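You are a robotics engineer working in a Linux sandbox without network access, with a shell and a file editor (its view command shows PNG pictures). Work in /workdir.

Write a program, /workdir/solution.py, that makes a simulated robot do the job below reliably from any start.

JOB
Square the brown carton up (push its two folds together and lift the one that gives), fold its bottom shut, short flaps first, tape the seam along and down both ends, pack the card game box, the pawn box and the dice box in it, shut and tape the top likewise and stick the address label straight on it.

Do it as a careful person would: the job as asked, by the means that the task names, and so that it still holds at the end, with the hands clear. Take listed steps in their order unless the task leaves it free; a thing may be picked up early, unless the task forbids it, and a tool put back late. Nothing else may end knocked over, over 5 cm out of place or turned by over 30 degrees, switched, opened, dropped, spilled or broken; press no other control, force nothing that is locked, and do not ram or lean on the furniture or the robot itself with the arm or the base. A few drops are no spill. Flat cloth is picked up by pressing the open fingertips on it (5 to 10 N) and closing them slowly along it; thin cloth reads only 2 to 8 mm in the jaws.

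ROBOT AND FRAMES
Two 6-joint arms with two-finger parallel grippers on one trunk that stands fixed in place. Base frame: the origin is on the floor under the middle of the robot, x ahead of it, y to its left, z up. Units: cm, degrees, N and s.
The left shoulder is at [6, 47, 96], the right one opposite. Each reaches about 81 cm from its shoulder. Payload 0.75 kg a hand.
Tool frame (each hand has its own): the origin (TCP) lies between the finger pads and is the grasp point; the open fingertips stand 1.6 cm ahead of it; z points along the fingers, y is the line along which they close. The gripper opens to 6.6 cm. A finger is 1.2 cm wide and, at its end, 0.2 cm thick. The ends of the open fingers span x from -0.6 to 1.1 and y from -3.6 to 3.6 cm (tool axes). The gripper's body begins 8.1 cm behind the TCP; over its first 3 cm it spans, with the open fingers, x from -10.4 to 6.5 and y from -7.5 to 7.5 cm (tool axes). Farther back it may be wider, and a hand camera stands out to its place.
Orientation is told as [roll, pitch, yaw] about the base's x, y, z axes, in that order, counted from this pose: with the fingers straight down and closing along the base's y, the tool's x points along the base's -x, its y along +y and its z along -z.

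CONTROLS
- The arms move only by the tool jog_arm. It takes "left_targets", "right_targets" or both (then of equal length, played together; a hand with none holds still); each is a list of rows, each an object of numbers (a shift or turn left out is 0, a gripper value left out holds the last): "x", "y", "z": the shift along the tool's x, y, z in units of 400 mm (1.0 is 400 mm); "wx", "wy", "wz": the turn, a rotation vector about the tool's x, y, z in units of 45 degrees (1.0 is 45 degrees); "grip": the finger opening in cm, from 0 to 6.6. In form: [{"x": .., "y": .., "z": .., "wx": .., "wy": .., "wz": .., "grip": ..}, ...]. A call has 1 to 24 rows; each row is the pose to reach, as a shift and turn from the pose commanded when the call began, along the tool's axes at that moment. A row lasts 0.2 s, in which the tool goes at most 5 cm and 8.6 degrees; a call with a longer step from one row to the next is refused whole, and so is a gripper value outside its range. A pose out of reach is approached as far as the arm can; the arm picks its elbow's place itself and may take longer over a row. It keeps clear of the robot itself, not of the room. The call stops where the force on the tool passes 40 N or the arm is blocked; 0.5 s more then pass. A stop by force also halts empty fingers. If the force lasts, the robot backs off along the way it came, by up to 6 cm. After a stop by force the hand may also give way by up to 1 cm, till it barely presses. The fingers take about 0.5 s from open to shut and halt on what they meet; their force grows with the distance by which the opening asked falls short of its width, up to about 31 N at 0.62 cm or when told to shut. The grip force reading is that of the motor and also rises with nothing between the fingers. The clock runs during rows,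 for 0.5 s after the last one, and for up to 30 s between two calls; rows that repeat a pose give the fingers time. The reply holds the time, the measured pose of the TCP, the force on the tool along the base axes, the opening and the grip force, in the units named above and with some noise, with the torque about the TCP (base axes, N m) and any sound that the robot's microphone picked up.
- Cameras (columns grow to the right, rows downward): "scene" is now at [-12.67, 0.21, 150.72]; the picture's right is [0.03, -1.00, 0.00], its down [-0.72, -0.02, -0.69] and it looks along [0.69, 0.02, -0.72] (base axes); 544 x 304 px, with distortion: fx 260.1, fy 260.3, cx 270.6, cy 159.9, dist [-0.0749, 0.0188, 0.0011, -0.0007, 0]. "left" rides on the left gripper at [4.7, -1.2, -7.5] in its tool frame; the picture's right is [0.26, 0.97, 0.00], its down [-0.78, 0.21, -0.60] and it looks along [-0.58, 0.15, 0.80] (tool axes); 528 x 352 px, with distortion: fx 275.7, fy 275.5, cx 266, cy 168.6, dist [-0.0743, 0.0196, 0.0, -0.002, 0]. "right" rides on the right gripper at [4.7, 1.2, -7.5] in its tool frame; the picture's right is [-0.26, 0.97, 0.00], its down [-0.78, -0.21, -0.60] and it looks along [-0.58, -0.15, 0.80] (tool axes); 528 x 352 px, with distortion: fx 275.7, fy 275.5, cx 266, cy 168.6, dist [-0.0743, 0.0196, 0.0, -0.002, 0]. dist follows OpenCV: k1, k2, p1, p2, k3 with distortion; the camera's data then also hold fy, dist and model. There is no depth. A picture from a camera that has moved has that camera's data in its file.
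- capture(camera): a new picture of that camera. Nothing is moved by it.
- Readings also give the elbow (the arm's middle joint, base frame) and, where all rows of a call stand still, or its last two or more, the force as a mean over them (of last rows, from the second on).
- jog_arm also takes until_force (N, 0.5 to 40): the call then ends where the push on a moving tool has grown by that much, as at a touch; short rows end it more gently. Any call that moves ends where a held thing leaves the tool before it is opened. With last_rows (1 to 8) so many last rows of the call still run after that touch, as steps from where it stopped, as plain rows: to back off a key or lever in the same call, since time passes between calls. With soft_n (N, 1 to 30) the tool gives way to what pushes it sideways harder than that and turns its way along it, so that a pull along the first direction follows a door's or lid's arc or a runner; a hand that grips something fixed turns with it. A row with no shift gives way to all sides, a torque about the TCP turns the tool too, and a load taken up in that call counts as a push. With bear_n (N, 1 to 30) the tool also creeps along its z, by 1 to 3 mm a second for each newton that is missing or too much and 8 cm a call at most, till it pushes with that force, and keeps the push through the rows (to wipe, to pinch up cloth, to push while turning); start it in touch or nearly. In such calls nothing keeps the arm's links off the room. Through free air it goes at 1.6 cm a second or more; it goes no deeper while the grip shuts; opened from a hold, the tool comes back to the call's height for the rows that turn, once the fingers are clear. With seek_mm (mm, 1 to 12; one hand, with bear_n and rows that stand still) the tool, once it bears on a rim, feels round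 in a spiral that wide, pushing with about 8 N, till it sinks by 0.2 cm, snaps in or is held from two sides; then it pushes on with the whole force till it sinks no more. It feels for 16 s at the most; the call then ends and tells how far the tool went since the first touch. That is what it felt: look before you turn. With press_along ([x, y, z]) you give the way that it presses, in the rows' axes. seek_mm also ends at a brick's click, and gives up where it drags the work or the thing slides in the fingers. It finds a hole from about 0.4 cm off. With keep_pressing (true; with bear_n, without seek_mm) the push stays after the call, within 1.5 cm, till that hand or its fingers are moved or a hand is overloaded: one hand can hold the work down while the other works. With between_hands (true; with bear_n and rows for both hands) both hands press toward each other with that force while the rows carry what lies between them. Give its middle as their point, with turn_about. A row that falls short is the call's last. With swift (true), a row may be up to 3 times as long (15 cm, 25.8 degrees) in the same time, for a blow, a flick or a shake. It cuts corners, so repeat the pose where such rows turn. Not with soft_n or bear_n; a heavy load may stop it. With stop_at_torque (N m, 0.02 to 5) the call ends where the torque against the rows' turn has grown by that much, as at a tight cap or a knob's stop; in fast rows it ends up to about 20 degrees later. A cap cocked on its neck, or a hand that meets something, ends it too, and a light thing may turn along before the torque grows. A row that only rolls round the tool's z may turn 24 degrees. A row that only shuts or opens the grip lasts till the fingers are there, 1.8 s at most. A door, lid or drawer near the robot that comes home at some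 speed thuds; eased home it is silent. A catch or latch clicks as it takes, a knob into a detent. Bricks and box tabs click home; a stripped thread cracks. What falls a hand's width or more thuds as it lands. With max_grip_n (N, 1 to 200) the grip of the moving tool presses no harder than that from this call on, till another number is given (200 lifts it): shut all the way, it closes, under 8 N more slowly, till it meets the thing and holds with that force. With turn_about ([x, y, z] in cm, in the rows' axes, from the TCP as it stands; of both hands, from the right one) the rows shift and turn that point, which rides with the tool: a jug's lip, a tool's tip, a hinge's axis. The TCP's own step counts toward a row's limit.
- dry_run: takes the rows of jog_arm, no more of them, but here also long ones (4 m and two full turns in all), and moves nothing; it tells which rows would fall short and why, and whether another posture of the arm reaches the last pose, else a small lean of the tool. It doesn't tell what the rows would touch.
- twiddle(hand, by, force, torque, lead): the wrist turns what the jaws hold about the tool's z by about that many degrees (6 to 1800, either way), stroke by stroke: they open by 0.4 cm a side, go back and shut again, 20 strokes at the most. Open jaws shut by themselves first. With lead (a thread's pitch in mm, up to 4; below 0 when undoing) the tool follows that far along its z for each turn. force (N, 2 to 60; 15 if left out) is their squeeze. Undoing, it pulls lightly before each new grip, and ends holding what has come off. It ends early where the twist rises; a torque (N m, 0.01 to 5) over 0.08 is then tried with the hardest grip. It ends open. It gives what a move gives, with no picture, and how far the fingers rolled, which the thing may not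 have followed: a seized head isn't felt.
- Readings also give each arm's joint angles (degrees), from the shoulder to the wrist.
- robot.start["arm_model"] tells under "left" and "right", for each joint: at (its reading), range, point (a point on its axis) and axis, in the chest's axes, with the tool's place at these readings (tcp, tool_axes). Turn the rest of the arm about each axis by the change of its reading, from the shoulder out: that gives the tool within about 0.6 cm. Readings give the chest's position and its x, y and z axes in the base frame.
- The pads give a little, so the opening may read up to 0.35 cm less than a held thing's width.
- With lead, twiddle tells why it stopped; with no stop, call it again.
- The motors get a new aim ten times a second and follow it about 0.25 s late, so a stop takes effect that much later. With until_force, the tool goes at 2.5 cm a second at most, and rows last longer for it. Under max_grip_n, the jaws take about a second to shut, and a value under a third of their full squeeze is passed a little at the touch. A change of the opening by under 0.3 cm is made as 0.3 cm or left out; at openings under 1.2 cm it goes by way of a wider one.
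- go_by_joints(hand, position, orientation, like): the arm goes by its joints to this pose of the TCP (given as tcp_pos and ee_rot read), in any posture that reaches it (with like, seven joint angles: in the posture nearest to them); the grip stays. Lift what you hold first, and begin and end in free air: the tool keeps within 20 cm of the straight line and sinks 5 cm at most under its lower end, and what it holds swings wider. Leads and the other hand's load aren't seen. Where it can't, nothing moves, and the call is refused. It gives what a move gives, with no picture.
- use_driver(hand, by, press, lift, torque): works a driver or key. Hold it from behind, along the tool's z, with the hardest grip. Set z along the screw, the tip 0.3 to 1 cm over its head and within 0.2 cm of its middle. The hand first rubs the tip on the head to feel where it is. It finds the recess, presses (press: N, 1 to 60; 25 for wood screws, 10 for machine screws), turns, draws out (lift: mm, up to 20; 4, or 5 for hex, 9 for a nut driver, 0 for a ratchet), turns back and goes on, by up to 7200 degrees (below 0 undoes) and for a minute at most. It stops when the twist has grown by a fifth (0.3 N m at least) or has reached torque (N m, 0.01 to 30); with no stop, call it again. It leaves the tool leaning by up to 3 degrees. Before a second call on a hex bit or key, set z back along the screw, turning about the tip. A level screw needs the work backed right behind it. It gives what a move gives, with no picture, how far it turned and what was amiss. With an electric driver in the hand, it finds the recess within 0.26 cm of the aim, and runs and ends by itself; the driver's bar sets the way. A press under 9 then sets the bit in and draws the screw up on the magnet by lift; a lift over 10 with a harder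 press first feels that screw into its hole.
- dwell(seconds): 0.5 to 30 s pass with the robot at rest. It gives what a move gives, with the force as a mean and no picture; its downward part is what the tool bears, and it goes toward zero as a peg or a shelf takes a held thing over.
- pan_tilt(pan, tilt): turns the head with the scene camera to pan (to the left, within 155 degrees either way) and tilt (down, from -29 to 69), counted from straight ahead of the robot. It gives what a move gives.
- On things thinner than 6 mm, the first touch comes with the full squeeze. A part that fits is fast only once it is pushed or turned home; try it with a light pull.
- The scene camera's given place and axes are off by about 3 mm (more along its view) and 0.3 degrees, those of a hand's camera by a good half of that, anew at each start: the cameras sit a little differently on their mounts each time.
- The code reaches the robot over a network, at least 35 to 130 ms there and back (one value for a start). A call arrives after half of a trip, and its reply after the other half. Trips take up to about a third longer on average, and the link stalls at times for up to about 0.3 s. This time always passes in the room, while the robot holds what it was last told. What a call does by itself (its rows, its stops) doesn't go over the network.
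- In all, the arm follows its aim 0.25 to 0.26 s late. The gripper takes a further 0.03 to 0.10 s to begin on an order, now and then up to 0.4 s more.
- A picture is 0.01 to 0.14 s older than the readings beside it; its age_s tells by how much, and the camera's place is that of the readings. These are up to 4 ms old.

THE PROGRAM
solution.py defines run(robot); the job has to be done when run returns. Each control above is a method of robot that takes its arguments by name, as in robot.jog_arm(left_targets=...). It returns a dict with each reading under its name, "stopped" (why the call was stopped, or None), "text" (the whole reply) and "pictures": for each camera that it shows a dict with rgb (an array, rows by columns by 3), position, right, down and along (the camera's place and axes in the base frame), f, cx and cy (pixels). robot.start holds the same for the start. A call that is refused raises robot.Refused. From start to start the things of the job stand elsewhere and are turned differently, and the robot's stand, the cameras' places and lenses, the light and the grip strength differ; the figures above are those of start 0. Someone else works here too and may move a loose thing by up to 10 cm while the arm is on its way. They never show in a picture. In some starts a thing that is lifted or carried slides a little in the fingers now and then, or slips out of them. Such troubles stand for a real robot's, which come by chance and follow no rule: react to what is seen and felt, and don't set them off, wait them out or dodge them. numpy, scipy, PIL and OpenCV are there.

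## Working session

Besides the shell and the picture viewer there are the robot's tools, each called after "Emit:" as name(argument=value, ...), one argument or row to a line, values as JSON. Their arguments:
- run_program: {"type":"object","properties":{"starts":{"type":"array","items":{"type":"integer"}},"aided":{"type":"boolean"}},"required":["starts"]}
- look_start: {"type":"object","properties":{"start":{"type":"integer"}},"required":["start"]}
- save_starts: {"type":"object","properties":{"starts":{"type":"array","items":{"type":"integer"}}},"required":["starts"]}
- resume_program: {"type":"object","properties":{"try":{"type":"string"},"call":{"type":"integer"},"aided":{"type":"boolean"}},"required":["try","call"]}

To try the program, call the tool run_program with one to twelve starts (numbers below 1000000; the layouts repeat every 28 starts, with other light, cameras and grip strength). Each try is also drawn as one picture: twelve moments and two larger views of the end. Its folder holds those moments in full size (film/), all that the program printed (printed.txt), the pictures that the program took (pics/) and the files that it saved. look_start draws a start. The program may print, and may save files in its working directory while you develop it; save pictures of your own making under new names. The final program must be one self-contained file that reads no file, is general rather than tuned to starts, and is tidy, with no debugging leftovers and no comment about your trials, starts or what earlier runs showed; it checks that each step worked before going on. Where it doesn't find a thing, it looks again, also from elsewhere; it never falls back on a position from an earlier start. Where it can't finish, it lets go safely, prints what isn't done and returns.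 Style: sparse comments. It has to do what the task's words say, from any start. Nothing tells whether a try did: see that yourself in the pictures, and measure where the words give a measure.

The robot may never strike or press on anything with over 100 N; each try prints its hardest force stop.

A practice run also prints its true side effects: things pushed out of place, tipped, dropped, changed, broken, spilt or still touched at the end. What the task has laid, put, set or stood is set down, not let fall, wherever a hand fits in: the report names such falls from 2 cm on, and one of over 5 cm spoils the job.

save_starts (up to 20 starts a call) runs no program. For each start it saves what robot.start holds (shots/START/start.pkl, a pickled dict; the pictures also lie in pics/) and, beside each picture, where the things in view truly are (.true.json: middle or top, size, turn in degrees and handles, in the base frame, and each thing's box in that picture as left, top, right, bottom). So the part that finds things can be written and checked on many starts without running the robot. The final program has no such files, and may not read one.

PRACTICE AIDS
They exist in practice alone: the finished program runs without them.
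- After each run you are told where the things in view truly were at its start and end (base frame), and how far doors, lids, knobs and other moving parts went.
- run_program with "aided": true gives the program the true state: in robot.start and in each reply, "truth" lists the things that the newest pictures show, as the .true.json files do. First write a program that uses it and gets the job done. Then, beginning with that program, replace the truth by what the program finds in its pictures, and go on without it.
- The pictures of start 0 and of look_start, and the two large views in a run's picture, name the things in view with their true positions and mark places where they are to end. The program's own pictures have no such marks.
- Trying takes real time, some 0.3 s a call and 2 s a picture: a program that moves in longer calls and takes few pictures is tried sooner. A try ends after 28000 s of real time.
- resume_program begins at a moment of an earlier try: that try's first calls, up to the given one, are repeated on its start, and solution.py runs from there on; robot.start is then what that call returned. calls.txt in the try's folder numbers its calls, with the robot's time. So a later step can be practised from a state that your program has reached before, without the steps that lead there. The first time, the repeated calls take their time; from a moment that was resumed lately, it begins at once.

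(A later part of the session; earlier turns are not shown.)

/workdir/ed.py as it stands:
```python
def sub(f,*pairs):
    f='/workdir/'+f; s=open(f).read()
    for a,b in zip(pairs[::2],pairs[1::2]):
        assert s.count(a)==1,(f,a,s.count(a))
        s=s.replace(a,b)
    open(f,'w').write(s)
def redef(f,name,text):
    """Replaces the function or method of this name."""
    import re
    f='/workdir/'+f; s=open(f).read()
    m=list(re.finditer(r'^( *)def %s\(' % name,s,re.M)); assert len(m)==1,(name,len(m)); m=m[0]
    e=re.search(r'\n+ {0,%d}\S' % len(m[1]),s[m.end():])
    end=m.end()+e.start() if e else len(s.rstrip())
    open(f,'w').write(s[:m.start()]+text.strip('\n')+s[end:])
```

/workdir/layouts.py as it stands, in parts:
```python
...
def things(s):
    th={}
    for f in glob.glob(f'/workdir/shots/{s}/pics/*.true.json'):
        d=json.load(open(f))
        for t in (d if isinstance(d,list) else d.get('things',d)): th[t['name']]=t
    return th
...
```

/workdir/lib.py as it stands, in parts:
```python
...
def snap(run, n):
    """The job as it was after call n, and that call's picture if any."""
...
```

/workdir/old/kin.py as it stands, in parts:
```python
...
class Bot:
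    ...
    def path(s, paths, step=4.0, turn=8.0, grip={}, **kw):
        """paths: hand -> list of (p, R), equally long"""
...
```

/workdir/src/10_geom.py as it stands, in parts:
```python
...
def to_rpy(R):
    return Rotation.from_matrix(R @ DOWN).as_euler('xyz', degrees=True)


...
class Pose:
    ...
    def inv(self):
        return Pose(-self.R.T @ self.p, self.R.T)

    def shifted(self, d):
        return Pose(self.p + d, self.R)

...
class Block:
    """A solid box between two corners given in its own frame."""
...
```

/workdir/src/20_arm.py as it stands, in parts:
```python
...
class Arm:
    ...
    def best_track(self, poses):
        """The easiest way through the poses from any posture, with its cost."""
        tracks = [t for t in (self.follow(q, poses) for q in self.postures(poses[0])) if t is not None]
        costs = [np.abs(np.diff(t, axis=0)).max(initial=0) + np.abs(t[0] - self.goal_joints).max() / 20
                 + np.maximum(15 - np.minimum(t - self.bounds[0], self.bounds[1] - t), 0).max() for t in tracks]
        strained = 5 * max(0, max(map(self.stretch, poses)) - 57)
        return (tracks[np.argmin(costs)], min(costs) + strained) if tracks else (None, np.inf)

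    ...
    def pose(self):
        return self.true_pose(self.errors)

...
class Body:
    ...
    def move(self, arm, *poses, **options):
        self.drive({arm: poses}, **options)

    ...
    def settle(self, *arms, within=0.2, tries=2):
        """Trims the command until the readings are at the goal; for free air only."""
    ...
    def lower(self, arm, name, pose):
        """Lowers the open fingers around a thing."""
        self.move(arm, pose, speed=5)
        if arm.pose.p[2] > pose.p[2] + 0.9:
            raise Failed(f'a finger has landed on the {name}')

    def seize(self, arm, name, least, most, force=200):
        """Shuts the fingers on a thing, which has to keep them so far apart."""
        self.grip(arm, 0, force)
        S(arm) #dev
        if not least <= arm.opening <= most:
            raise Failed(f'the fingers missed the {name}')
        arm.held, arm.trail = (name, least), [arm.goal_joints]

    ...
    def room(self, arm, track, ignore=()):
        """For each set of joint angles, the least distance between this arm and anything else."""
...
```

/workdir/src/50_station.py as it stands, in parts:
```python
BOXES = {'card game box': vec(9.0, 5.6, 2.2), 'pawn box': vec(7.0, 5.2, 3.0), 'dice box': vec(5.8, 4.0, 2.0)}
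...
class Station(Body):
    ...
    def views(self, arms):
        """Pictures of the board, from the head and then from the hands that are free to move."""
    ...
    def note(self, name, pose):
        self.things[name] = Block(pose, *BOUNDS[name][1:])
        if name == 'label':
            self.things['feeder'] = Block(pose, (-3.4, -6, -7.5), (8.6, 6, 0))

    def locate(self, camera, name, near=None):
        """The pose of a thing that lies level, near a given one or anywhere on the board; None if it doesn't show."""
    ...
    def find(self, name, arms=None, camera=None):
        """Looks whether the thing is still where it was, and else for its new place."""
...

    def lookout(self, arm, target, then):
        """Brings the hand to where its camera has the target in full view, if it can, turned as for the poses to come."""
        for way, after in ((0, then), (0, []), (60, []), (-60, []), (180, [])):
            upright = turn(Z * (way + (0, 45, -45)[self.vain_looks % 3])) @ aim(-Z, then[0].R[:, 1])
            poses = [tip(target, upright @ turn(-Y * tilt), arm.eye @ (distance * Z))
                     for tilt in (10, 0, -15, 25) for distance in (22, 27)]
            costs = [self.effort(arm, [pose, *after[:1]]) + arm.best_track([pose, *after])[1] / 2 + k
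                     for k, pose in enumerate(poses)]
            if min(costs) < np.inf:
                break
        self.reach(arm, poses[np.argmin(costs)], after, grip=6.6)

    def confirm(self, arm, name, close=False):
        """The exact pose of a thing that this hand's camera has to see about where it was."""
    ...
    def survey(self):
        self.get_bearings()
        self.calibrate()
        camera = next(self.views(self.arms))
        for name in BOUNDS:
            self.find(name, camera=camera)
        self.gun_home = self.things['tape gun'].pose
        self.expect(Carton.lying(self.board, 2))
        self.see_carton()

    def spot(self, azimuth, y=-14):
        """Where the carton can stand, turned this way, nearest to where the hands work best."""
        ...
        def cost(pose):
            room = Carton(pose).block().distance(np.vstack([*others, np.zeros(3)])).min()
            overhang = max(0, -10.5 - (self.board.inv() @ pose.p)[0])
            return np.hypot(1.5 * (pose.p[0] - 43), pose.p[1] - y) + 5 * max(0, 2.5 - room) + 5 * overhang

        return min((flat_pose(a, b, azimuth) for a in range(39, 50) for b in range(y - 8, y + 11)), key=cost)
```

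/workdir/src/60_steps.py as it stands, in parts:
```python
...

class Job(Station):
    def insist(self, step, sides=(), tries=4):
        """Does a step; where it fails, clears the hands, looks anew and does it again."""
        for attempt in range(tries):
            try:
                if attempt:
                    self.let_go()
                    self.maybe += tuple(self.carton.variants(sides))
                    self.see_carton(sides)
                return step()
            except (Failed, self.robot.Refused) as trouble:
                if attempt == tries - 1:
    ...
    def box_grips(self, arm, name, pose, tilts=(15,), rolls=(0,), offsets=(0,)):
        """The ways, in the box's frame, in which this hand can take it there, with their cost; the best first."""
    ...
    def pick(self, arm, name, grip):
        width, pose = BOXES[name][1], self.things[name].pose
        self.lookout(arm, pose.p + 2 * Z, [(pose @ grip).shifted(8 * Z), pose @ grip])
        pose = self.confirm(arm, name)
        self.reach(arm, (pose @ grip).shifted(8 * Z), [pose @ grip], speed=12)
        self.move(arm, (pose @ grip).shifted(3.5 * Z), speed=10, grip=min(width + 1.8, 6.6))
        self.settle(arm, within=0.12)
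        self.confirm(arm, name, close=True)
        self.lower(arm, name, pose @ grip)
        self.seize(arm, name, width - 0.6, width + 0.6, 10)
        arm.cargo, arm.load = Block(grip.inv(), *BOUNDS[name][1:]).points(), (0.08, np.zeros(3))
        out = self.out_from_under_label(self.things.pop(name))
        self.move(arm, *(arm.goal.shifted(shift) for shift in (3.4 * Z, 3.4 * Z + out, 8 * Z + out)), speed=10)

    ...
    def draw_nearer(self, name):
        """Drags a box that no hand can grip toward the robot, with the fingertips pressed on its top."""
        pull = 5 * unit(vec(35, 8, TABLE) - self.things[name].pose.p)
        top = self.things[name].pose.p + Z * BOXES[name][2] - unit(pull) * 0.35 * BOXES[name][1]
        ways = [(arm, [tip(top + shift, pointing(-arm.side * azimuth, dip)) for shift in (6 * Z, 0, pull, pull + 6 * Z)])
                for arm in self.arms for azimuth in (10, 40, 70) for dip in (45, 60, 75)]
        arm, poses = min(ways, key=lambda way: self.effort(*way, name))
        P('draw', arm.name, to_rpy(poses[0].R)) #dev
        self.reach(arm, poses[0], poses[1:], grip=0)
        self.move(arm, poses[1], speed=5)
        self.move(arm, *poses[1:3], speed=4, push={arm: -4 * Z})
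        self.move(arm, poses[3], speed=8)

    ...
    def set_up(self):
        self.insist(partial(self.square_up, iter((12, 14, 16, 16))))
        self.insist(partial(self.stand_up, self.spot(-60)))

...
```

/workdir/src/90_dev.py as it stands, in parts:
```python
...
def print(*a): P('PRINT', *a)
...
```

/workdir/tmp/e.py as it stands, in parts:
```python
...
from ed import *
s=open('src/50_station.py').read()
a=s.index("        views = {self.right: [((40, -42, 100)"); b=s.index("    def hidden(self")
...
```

View /workdir/tmp/lay.png

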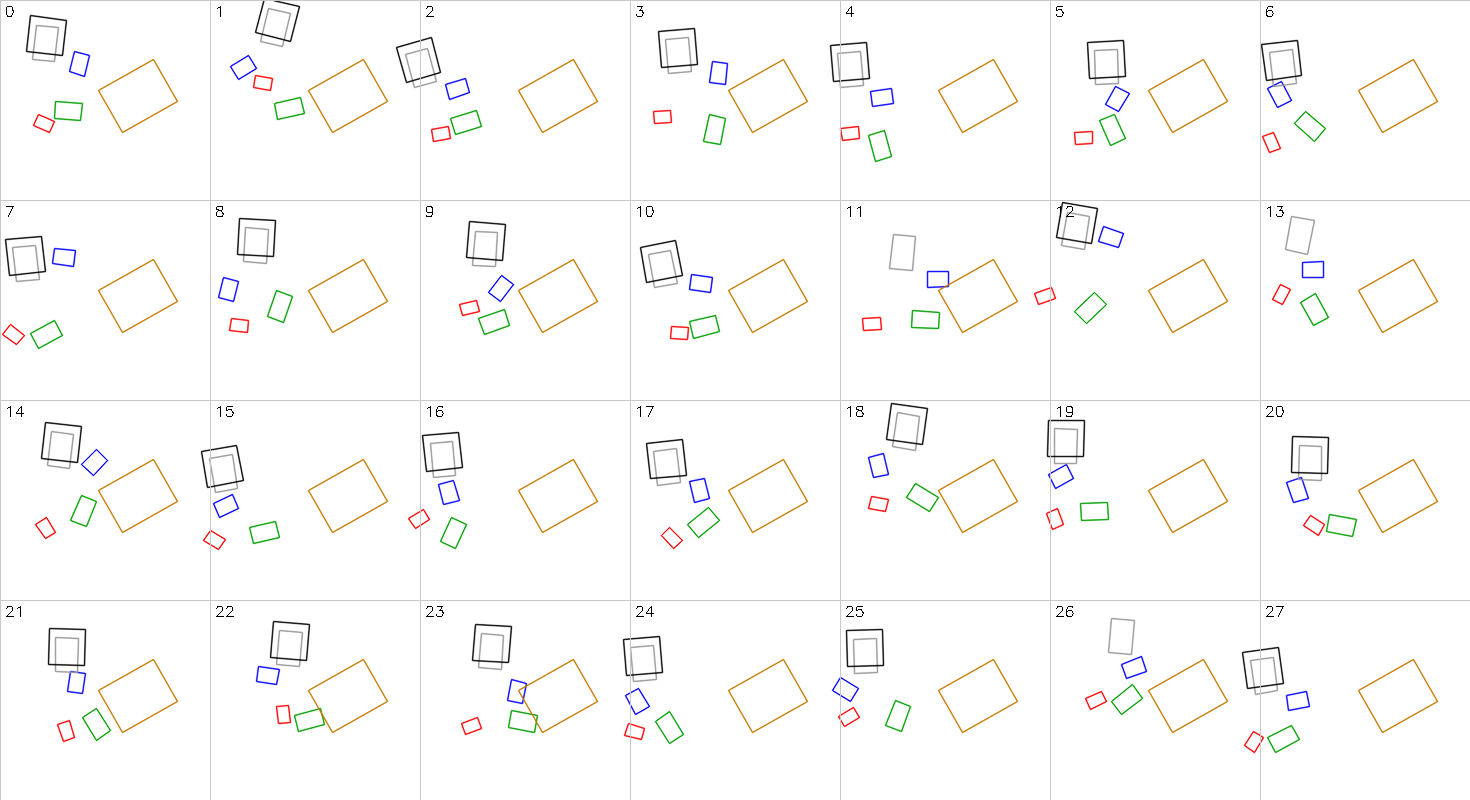

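```bash
cd /workdir && cat shape.py | head -40; cat > tmp/a.py <<'E'
import sys; sys.path.insert(0,'/workdir')
from lib import *
j,_=snap('106_start21',265)
name='pawn box'; pose=j.things[name].pose; lab=j.things['label'].pose
print('box in label frame',(lab.inv()@pose).p.round(1),round((lab.inv()@pose).yaw), pose.p)
for thick in (None,0.7,1.3):
    if thick: j.things['label']=Block(lab,(-5.7,-3.8,-thick),(5.7,3.8,min(thick,0.7)))
    g=[c for a in j.arms for c in j.box_grips(a,name,pose,(0,15,30,42),(0,-9,9,-17,17),(0,-1.8,1.8))]
    print(thick,len(g))
    for c,a,grip in sorted(g,key=lambda c:c[0])[:6]:
        a.opening=6.6; tr=a.best_track([(pose@grip).shifted(8*Z),pose@grip])[0]
        print('  ',round(c,1),a.name,to_rpy(grip.R).round(),grip.p.round(1),j.room(a,tr,('table',name)).round(2))
E
python3 tmp/a.py
```

```text
# rough point clouds of the arms for offline clearance checks
import numpy as np
from scipy.spatial import cKDTree
def box(x, y, z, step=1.0):
    g = np.stack(np.meshgrid(*(np.linspace(a, b, max(2, int((b - a) / step) + 1)) for a, b in (x, y, z)), indexing='ij'), -1)
    m = np.zeros(g.shape[:3], bool); m[[0, -1]] = True; m[:, [0, -1]] = True; m[:, :, [0, -1]] = True
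    return g[m]
FIXED = dict(rail=box((-2.5, 2.5), (-7.6, 7.6), (-10.3, -7.6)), d405=box((-11.5, -6.5), (-3, 3), (-14, -9.5)), mount=box((-7, -2.5), (-1.5, 1.5), (-14, -11)),
             cam=box((2.5, 6.4), (-2.5, 2.5), (-9.5, -7.3)), body=box((-2.5, 2.5), (-3.5, 3.5), (-22, -10.3)))
def hand(w):
    pts = []
    for z in np.arange(1.6, -7.7, -0.6):
        f = min(1, (1.6 - z) / 6.6); hx = 0.55 + 2.25 * f; y0 = w / 2 + 0.07 * (1.6 - z); y1 = y0 + 0.2 + 2.1 * f
        pts += [(x, s * y, z) for s in (-1, 1) for x in np.linspace(-hx, hx, 3 + int(hx)) for y in (y0, y1)]
    return dict(FIXED, finger=np.array(pts))
def tube(a, b, r):
    d = (b - a) / np.linalg.norm(b - a); u = np.cross(d, [0.3, 0.5, 0.8]); u /= np.linalg.norm(u); v = np.cross(d, u)
    return np.array([a + (b - a) * t + r * (np.cos(k) * u + np.sin(k) * v) for t in np.linspace(0, 1, 20) for k in np.arange(8) * np.pi / 4])
def disc(c, r): return np.array([(c[0] + k * np.cos(a), c[1] + k * np.sin(a), z) for a in np.arange(24) * np.pi / 12 for k, z in ((r, -2.9), (r, 0), (r, 2.6), (r / 2, -2.9))])
GUN = (np.vstack([box((-29.5, -16.5), (2.1, 4.6), (-1.6, 1.6)), disc((-10.5, 6), 5.4), disc((0, 0), 1.2), box((-18, 0), (0, 5), (-2.9, -2.7))]) - (-19.55, 3.35, -0.45)) @ np.array([[.707, 0, .707], [0, -1, 0], [.707, 0, -.707]])
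def cloud(arm, q, w):
    tool, points, _ = arm.chain(q)
    parts = {k: tool @ v for k, v in hand(w).items()}
    if arm.load[0] > 0.3: parts['gun'] = tool @ GUN
    parts['forearm'] = tube(points[2], tool @ np.array([0, 0, -20.]), 3); parts['upper'] = tube(points[1], points[2], 3.5)
    return parts
def gap(a, b):
    pa, pb = np.vstack(list(a.values())), np.vstack(list(b.values()))
    na, nb = (np.repeat(list(x), [len(v) for v in x.values()]) for x in (a, b))
    d, i = cKDTree(pb).query(pa); k = d.argmin()
    return round(float(d[k]), 1), str(na[k]), str(nb[i[k]])
box in label frame [-9.1 -3.3 -7.5] 81 [47.78  6.4  75.9 ]
None 24
   8.0 left [  9.   0. 180.] [0.  0.3 2.5] [1.95 0.64 0.61 0.87]
   8.3 left [-9.  0. -0.] [-0.   0.3  2.5] [1.95 0.64 0.61 0.87]
   9.3 left [  9.   0. 180.] [-1.8  0.3  2.5] [2.31 1.06 0.75 0.87]
   9.3 right [-10. -30.   5.] [-2.4  0.2  2.5] [2.65 1.13 1.71 1.67]
   9.3 right [  0. -30.  -0.] [-2.3  0.   2.3] [1.96 1.39 1.24 0.75]
   9.6 left [-9.  0. -0.] [-1.8  0.3  2.5] [2.31 1.06 0.75 0.87]
0.7 8
   9.3 right [  0. -30.  -0.] [-2.3  0.   2.3] [1.41 1.06 1.24 0.75]
   9.3 right [-10. -30.   5.] [-2.4  0.2  2.5] [2.04 1.11 1.62 1.67]
   10.5 right [-19. -29.  10.] [-2.6  0.4  2.9] [2.95 1.35 1.6  2.17]
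   12.9 left [-18. -14.   4.] [-2.2  0.5  2.9] [2.67 1.24 1.05 0.94]
   13.0 right [-18. -14.   4.] [-2.2  0.5  2.9] [2.67 1.25 1.06 0.94]
   23.0 left [  9.   0. 180.] [-1.8  0.3  2.5] [1.76 0.84 0.44 0.17]
1.3 8
   9.3 right [  0. -30.  -0.] [-2.3  0.   2.3] [1.41 1.02 1.24 0.75]
   9.3 right [-10. -30.   5.] [-2.4  0.2  2.5] [2.04 1.11 1.42 1.67]
   10.5 right [-19. -29.  10.] [-2.6  0.4  2.9] [2.95 1.35 1.52 1.94]
   12.9 left [-18. -14.   4.] [-2.2  0.5  2.9] [2.67 1.24 1.05 0.94]
   13.0 right [-18. -14.   4.] [-2.2  0.5  2.9] [2.67 1.25 1.06 0.94]
   27.0 left [  9.   0. 180.] [-1.8  0.3  2.5] [1.76 0.84 0.44 0.14]
```

```bash
cd /workdir && python3 - <<'E'
from ed import *
sub('src/50_station.py',
"""        if name == 'label':
            self.things['feeder']""",
"""        if name == 'label':
            # Its stiff free end counts as thick, so that it cannot pass between the points that stand for a finger.
            self.things['label'] = Block(pose, (-5.7, -3.8, -1.2), (5.7, 3.8, 0.7))
            self.things['feeder']""",
"""    def lookout(self""",
"""    def find_boxes(self):
        camera = next(self.views(self.arms))
        for name in BOXES:
            if name in self.things:
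                self.find(name, camera=camera)

    def lookout(self""",
"""            return np.hypot(1.5 * (pose.p[0] - 43), pose.p[1] - y) + 5 * max(0, 2.5 - room) + 5 * overhang
""",
"""            ahead, aside = pose.p[:2] - (43, y)
            too_far = max(0, 0.5 * ahead - 0.85 * aside - 5.5)
            return np.hypot(1.5 * ahead, aside) + 5 * (max(0, 2.5 - room) + overhang + too_far)
""")
sub('src/60_steps.py',
"""        camera = next(self.views(self.arms))
        for other in BOXES:
            if other in self.things:
                self.find(other, camera=camera)
""",
"""        self.find_boxes()
        if np.linalg.norm(self.things[name].pose.p - self.missed_at) < 1:
            self.draw_nearer(name)
            self.find_boxes()
""",
"""        self.insist(partial(self.stand_up, self.spot(-60)))""",
"""        self.insist(self.find_boxes)
        self.insist(partial(self.stand_up, self.spot(-60)))""",
"""        self.move(arm, (pose @ grip).shifted(3.5 * Z), speed=10, grip=min(width + 1.8, 6.6))
        self.settle(arm, within=0.12)
        self.confirm(arm, name, close=True)
        self.lower(arm, name, pose @ grip)
        self.seize(arm, name, width - 0.6, width + 0.6, 10)
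""",
"""        self.missed_at = pose.p
        self.move(arm, (pose @ grip).shifted(3.5 * Z), speed=10, grip=min(width + 1.8, 6.6))
        self.settle(arm, within=0.12)
        self.confirm(arm, name, close=True)
        self.lower(arm, name, pose @ grip)
        self.seize(arm, name, width - 0.6, width + 0.6, 10)
        self.missed_at = np.inf
""",
"""class Job(Station):
""",
"""class Job(Station):
    missed_at = np.inf  # where a box lay when the fingers failed to get around it

""",
"""        \"\"\"Drags a box that no hand can grip toward the robot, with the fingertips pressed on its top.\"\"\"
        pull =""",
"""        \"\"\"Drags a box that no hand can grip toward the robot, with the fingertips pressed on its top.\"\"\"
        self.missed_at = np.inf
        pull =""")
E
grep -n "things\['label'\]\|'label'" src/*.py | cut -c1-150; cat exp/full.py exp/topack.py; ./mk exp/full.py; (time ./dryall | grep -v "^1[0-9][0-9] right\|finger finger fold_long" ) 2>&1 | cut -c1-140
```

```text
src/50_station.py:4:COLOURS = {'tape gun': 'blue', 'label': 'white', 'card game box': 'green', 'pawn box': 'blue', 'dice box': 'red',
src/50_station.py:7:BOUNDS = {'tape gun': (2.9, (-29.5, -1.2, -2.9), (1.2, 11.4, 2.7)), 'label': (7.5, (-5.7, -3.8, -0.05), (5.7, 3.8, 0)),
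src/50_station.py:14:        return box_faces(*BOUNDS[name][1:]), np.full((6, 4), 0.25 if name == 'label' else 0.5)
src/50_station.py:109:        for other in self.things.keys() & ('tape gun', 'label') if name == 'pawn box' else ():
src/50_station.py:116:        if name == 'label':
src/50_station.py:118:            self.things['label'] = Block(pose, (-5.7, -3.8, -1.2), (5.7, 3.8, 0.7))
src/50_station.py:133:        if name == 'label' and not near:
src/50_station.py:141:        return pose if pose and sight.quality(pose @ faces) > (0.45 if near else 0.8 if name == 'label' else 0.65) else None
src/60_steps.py:506:        label = self.things['label'].pose
src/60_steps.py:633:        self.find('label')
src/60_steps.py:634:        label = self.things['label'].pose
src/60_steps.py:636:        label = self.confirm(arm, 'label')
src/60_steps.py:640:        self.seize(arm, 'label', -1, 0.6)
src/60_steps.py:643:        seen = self.locate(self.picture('scene'), 'label', label)
src/60_steps.py:647:        del self.things['label']
src/60_steps.py:679:        label = self.locate(self.picture('scene'), 'label', rim @ LABEL_PLACE)
src/60_steps.py:680:        TP(self, 'label', label) #dev
src/60_steps.py:684:        if 'label' in self.things or not self.label_on_carton():
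src/90_dev.py:149:    p = true_box(j, 'address label' if name == 'label' else name); return p
HELP = False; PATIENCE = 10
def experiment(j):
    for name, stage in j.stages().items(): stage()
    P('ALL DONE')
HELP = False; PATIENCE = 6
def experiment(j):
    for name, stage in list(j.stages().items())[:7]: stage()
    P('ALL DONE')
== 0 shift 7.68 lean (0, 0) gun (0, 0) gun (0, 0) gun (0, 0) gun (0, 0) gun (0, 0) gun (0, 0) gun (0, 0) gun (0, 0) 
== 1 shift 6 lean (0, 20) gun (0, 0) gun (0, 0) gun (0, 0) gun (0, 0) gun (0, 0) gun (0, 0) gun (0, 0) gun (0, 0) 
== 2 shift 17.06 lean (0, 0) gun (0, 6) gun (0, 6) gun (0, 6) gun (0, 6) gun (0, 6) gun (0, 6) gun (0, 6) gun (0, 6) 
== 3 shift 6 lean (15, 0) gun (0, 0) gun (0, 0) gun (0, 0) gun (0, 0) gun (0, 0) gun (0, 0) gun (0, 0) gun (0, 0) 
278 left label 1.1 cam pick lower move
== 4 shift 17.03 lean (0, 0) gun (4, 0) gun (4, 0) gun (4, 0) gun (4, 0) gun (4, 0) gun (4, 0) gun (4, 0) gun (4, 0) 
220 right tape gun 1.1 cam insist flip carry
== 5 shift 6 lean (30, 30) gun (0, 0) gun (0, 0) gun (0, 0) gun (0, 0) gun (0, 0) gun (0, 0) gun (0, 0) gun (0, 0) 
== 6 shift 12.8 lean (0, 0) gun (0, 0) gun (0, 0) gun (0, 0) gun (0, 0) gun (0, 0) gun (0, 0) gun (0, 0) gun (0, 0) 
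== 7 shift 11.83 lean (0, 0) gun (0, 0) gun (0, 0) gun (0, 0) gun (0, 0) gun (0, 0) gun (0, 0) gun (0, 0) gun (0, 0) 
293 left label 1.1 rail pick lower move
== 8 shift 6.99 lean (0, 5) gun (0, 0) gun (0, 0) gun (0, 0) gun (0, 0) gun (0, 0) gun (0, 0) gun (0, 0) gun (0, 0) 
== 9 shift 6 lean (0, 15) gun (0, 0) gun (0, 0) gun (0, 0) gun (0, 0) gun (0, 0) gun (0, 0) gun (0, 0) gun (0, 0) 
== 10 shift 9.05 lean (0, 0) gun (0, 0) gun (0, 0) gun (0, 0) gun (0, 0) gun (0, 0) gun (0, 0) gun (0, 0) gun (0, 0) 
== 11 shift 6 lean (0, 10) gun (0, 0) gun (0, 0) gun (0, 0) gun (0, 0) gun (0, 0) gun (0, 0) gun (0, 0) gun (0, 0) 
== 12 shift 15.21 lean (15, 0) gun (0, 3) gun (0, 3) gun (0, 3) gun (0, 3) gun (0, 3) gun (0, 3) gun (0, 3) gun (0, 3) 
220 right tape gun 1.1 cam insist flip carry
== 13 shift 10.75 lean (15, 0) gun (-8, 0) gun (-8, 0) gun (-8, 0) gun (-8, 0) gun (-8, 0) gun (-8, 0) gun (-8, 0) gun (-8, 0) 
== 14 shift 6 lean (0, 15) gun (0, 0) gun (0, 0) gun (0, 0) gun (0, 0) gun (0, 0) gun (0, 0) gun (0, 0) gun (0, 0) 
== 15 shift 15.44 lean (0, 0) gun (0, 0) gun (0, 0) gun (0, 0) gun (0, 0) gun (0, 0) gun (0, 0) gun (0, 0) gun (0, 0) 
220 right tape gun 1.1 cam insist flip carry
== 16 shift 12.96 lean (0, 0) gun (0, 0) gun (0, 0) gun (0, 0) gun (0, 0) gun (0, 0) gun (0, 0) gun (0, 0) gun (0, 0) 
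== 17 shift 8.2 lean (0, 0) gun (0, 0) gun (0, 0) gun (0, 0) gun (0, 0) gun (0, 0) gun (0, 0) gun (0, 0) gun (0, 0) 
33 left pawn box 1.1 cam insist square_up press
== 18 shift 6 lean (0, 25) gun (0, 0) gun (0, 0) gun (0, 0) gun (0, 0) gun (0, 0) gun (0, 0) gun (0, 0) gun (0, 0) 
== 19 shift 16.49 lean (0, 0) gun (4, 0) gun (4, 0) gun (4, 0) gun (4, 0) gun (4, 0) gun (4, 0) gun (4, 0) gun (4, 0) 
220 right tape gun 1.1 cam insist flip carry
== 20 shift 6 lean (0, 0) gun (0, 0) gun (0, 0) gun (0, 0) gun (0, 0) gun (0, 0) gun (0, 0) gun (0, 0) gun (0, 0) 
== 21 shift 6 lean (15, 20) gun (0, 0) gun (0, 0) gun (0, 0) gun (0, 0) gun (0, 0) gun (0, 0) gun (0, 0) gun (0, 0) 
== 22 shift 6 lean (0, 25) gun (0, 0) gun (0, 0) gun (0, 0) gun (0, 0) gun (0, 0) gun (0, 0) gun (0, 0) gun (0, 0) 
== 23 shift 6 lean (15, 25) gun (0, 0) gun (0, 0) gun (0, 0) gun (0, 0) gun (0, 0) gun (0, 0) gun (0, 0) gun (0, 0) 
== 24 shift 16.02 lean (0, 0) gun (0, 0) gun (0, 0) gun (0, 0) gun (0, 0) gun (0, 0) gun (0, 0) gun (0, 0) gun (0, 0) 
220 right tape gun 1.1 cam insist flip carry
== 25 shift 12.59 lean (0, 0) gun (0, 0) gun (0, 0) gun (0, 0) gun (0, 0) gun (0, 0) gun (0, 0) gun (0, 0) gun (0, 0) 
220 right tape gun 1.1 cam insist flip carry
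== 26 shift 6 lean (0, 30) gun (0, 0) gun (0, 0) gun (0, 0) gun (0, 0) gun (0, 0) gun (0, 0) gun (0, 0) gun (0, 0) 
== 27 shift 18.2 lean (0, 0) gun (0, 0) gun (0, 0) gun (0, 0) gun (0, 0) gun (0, 0) gun (0, 0) gun (0, 0) gun (0, 0) 
220 right tape gun 1.1 cam insist flip carry

real	6m36.916s
user	12m54.888s
sys	0m4.145s
```

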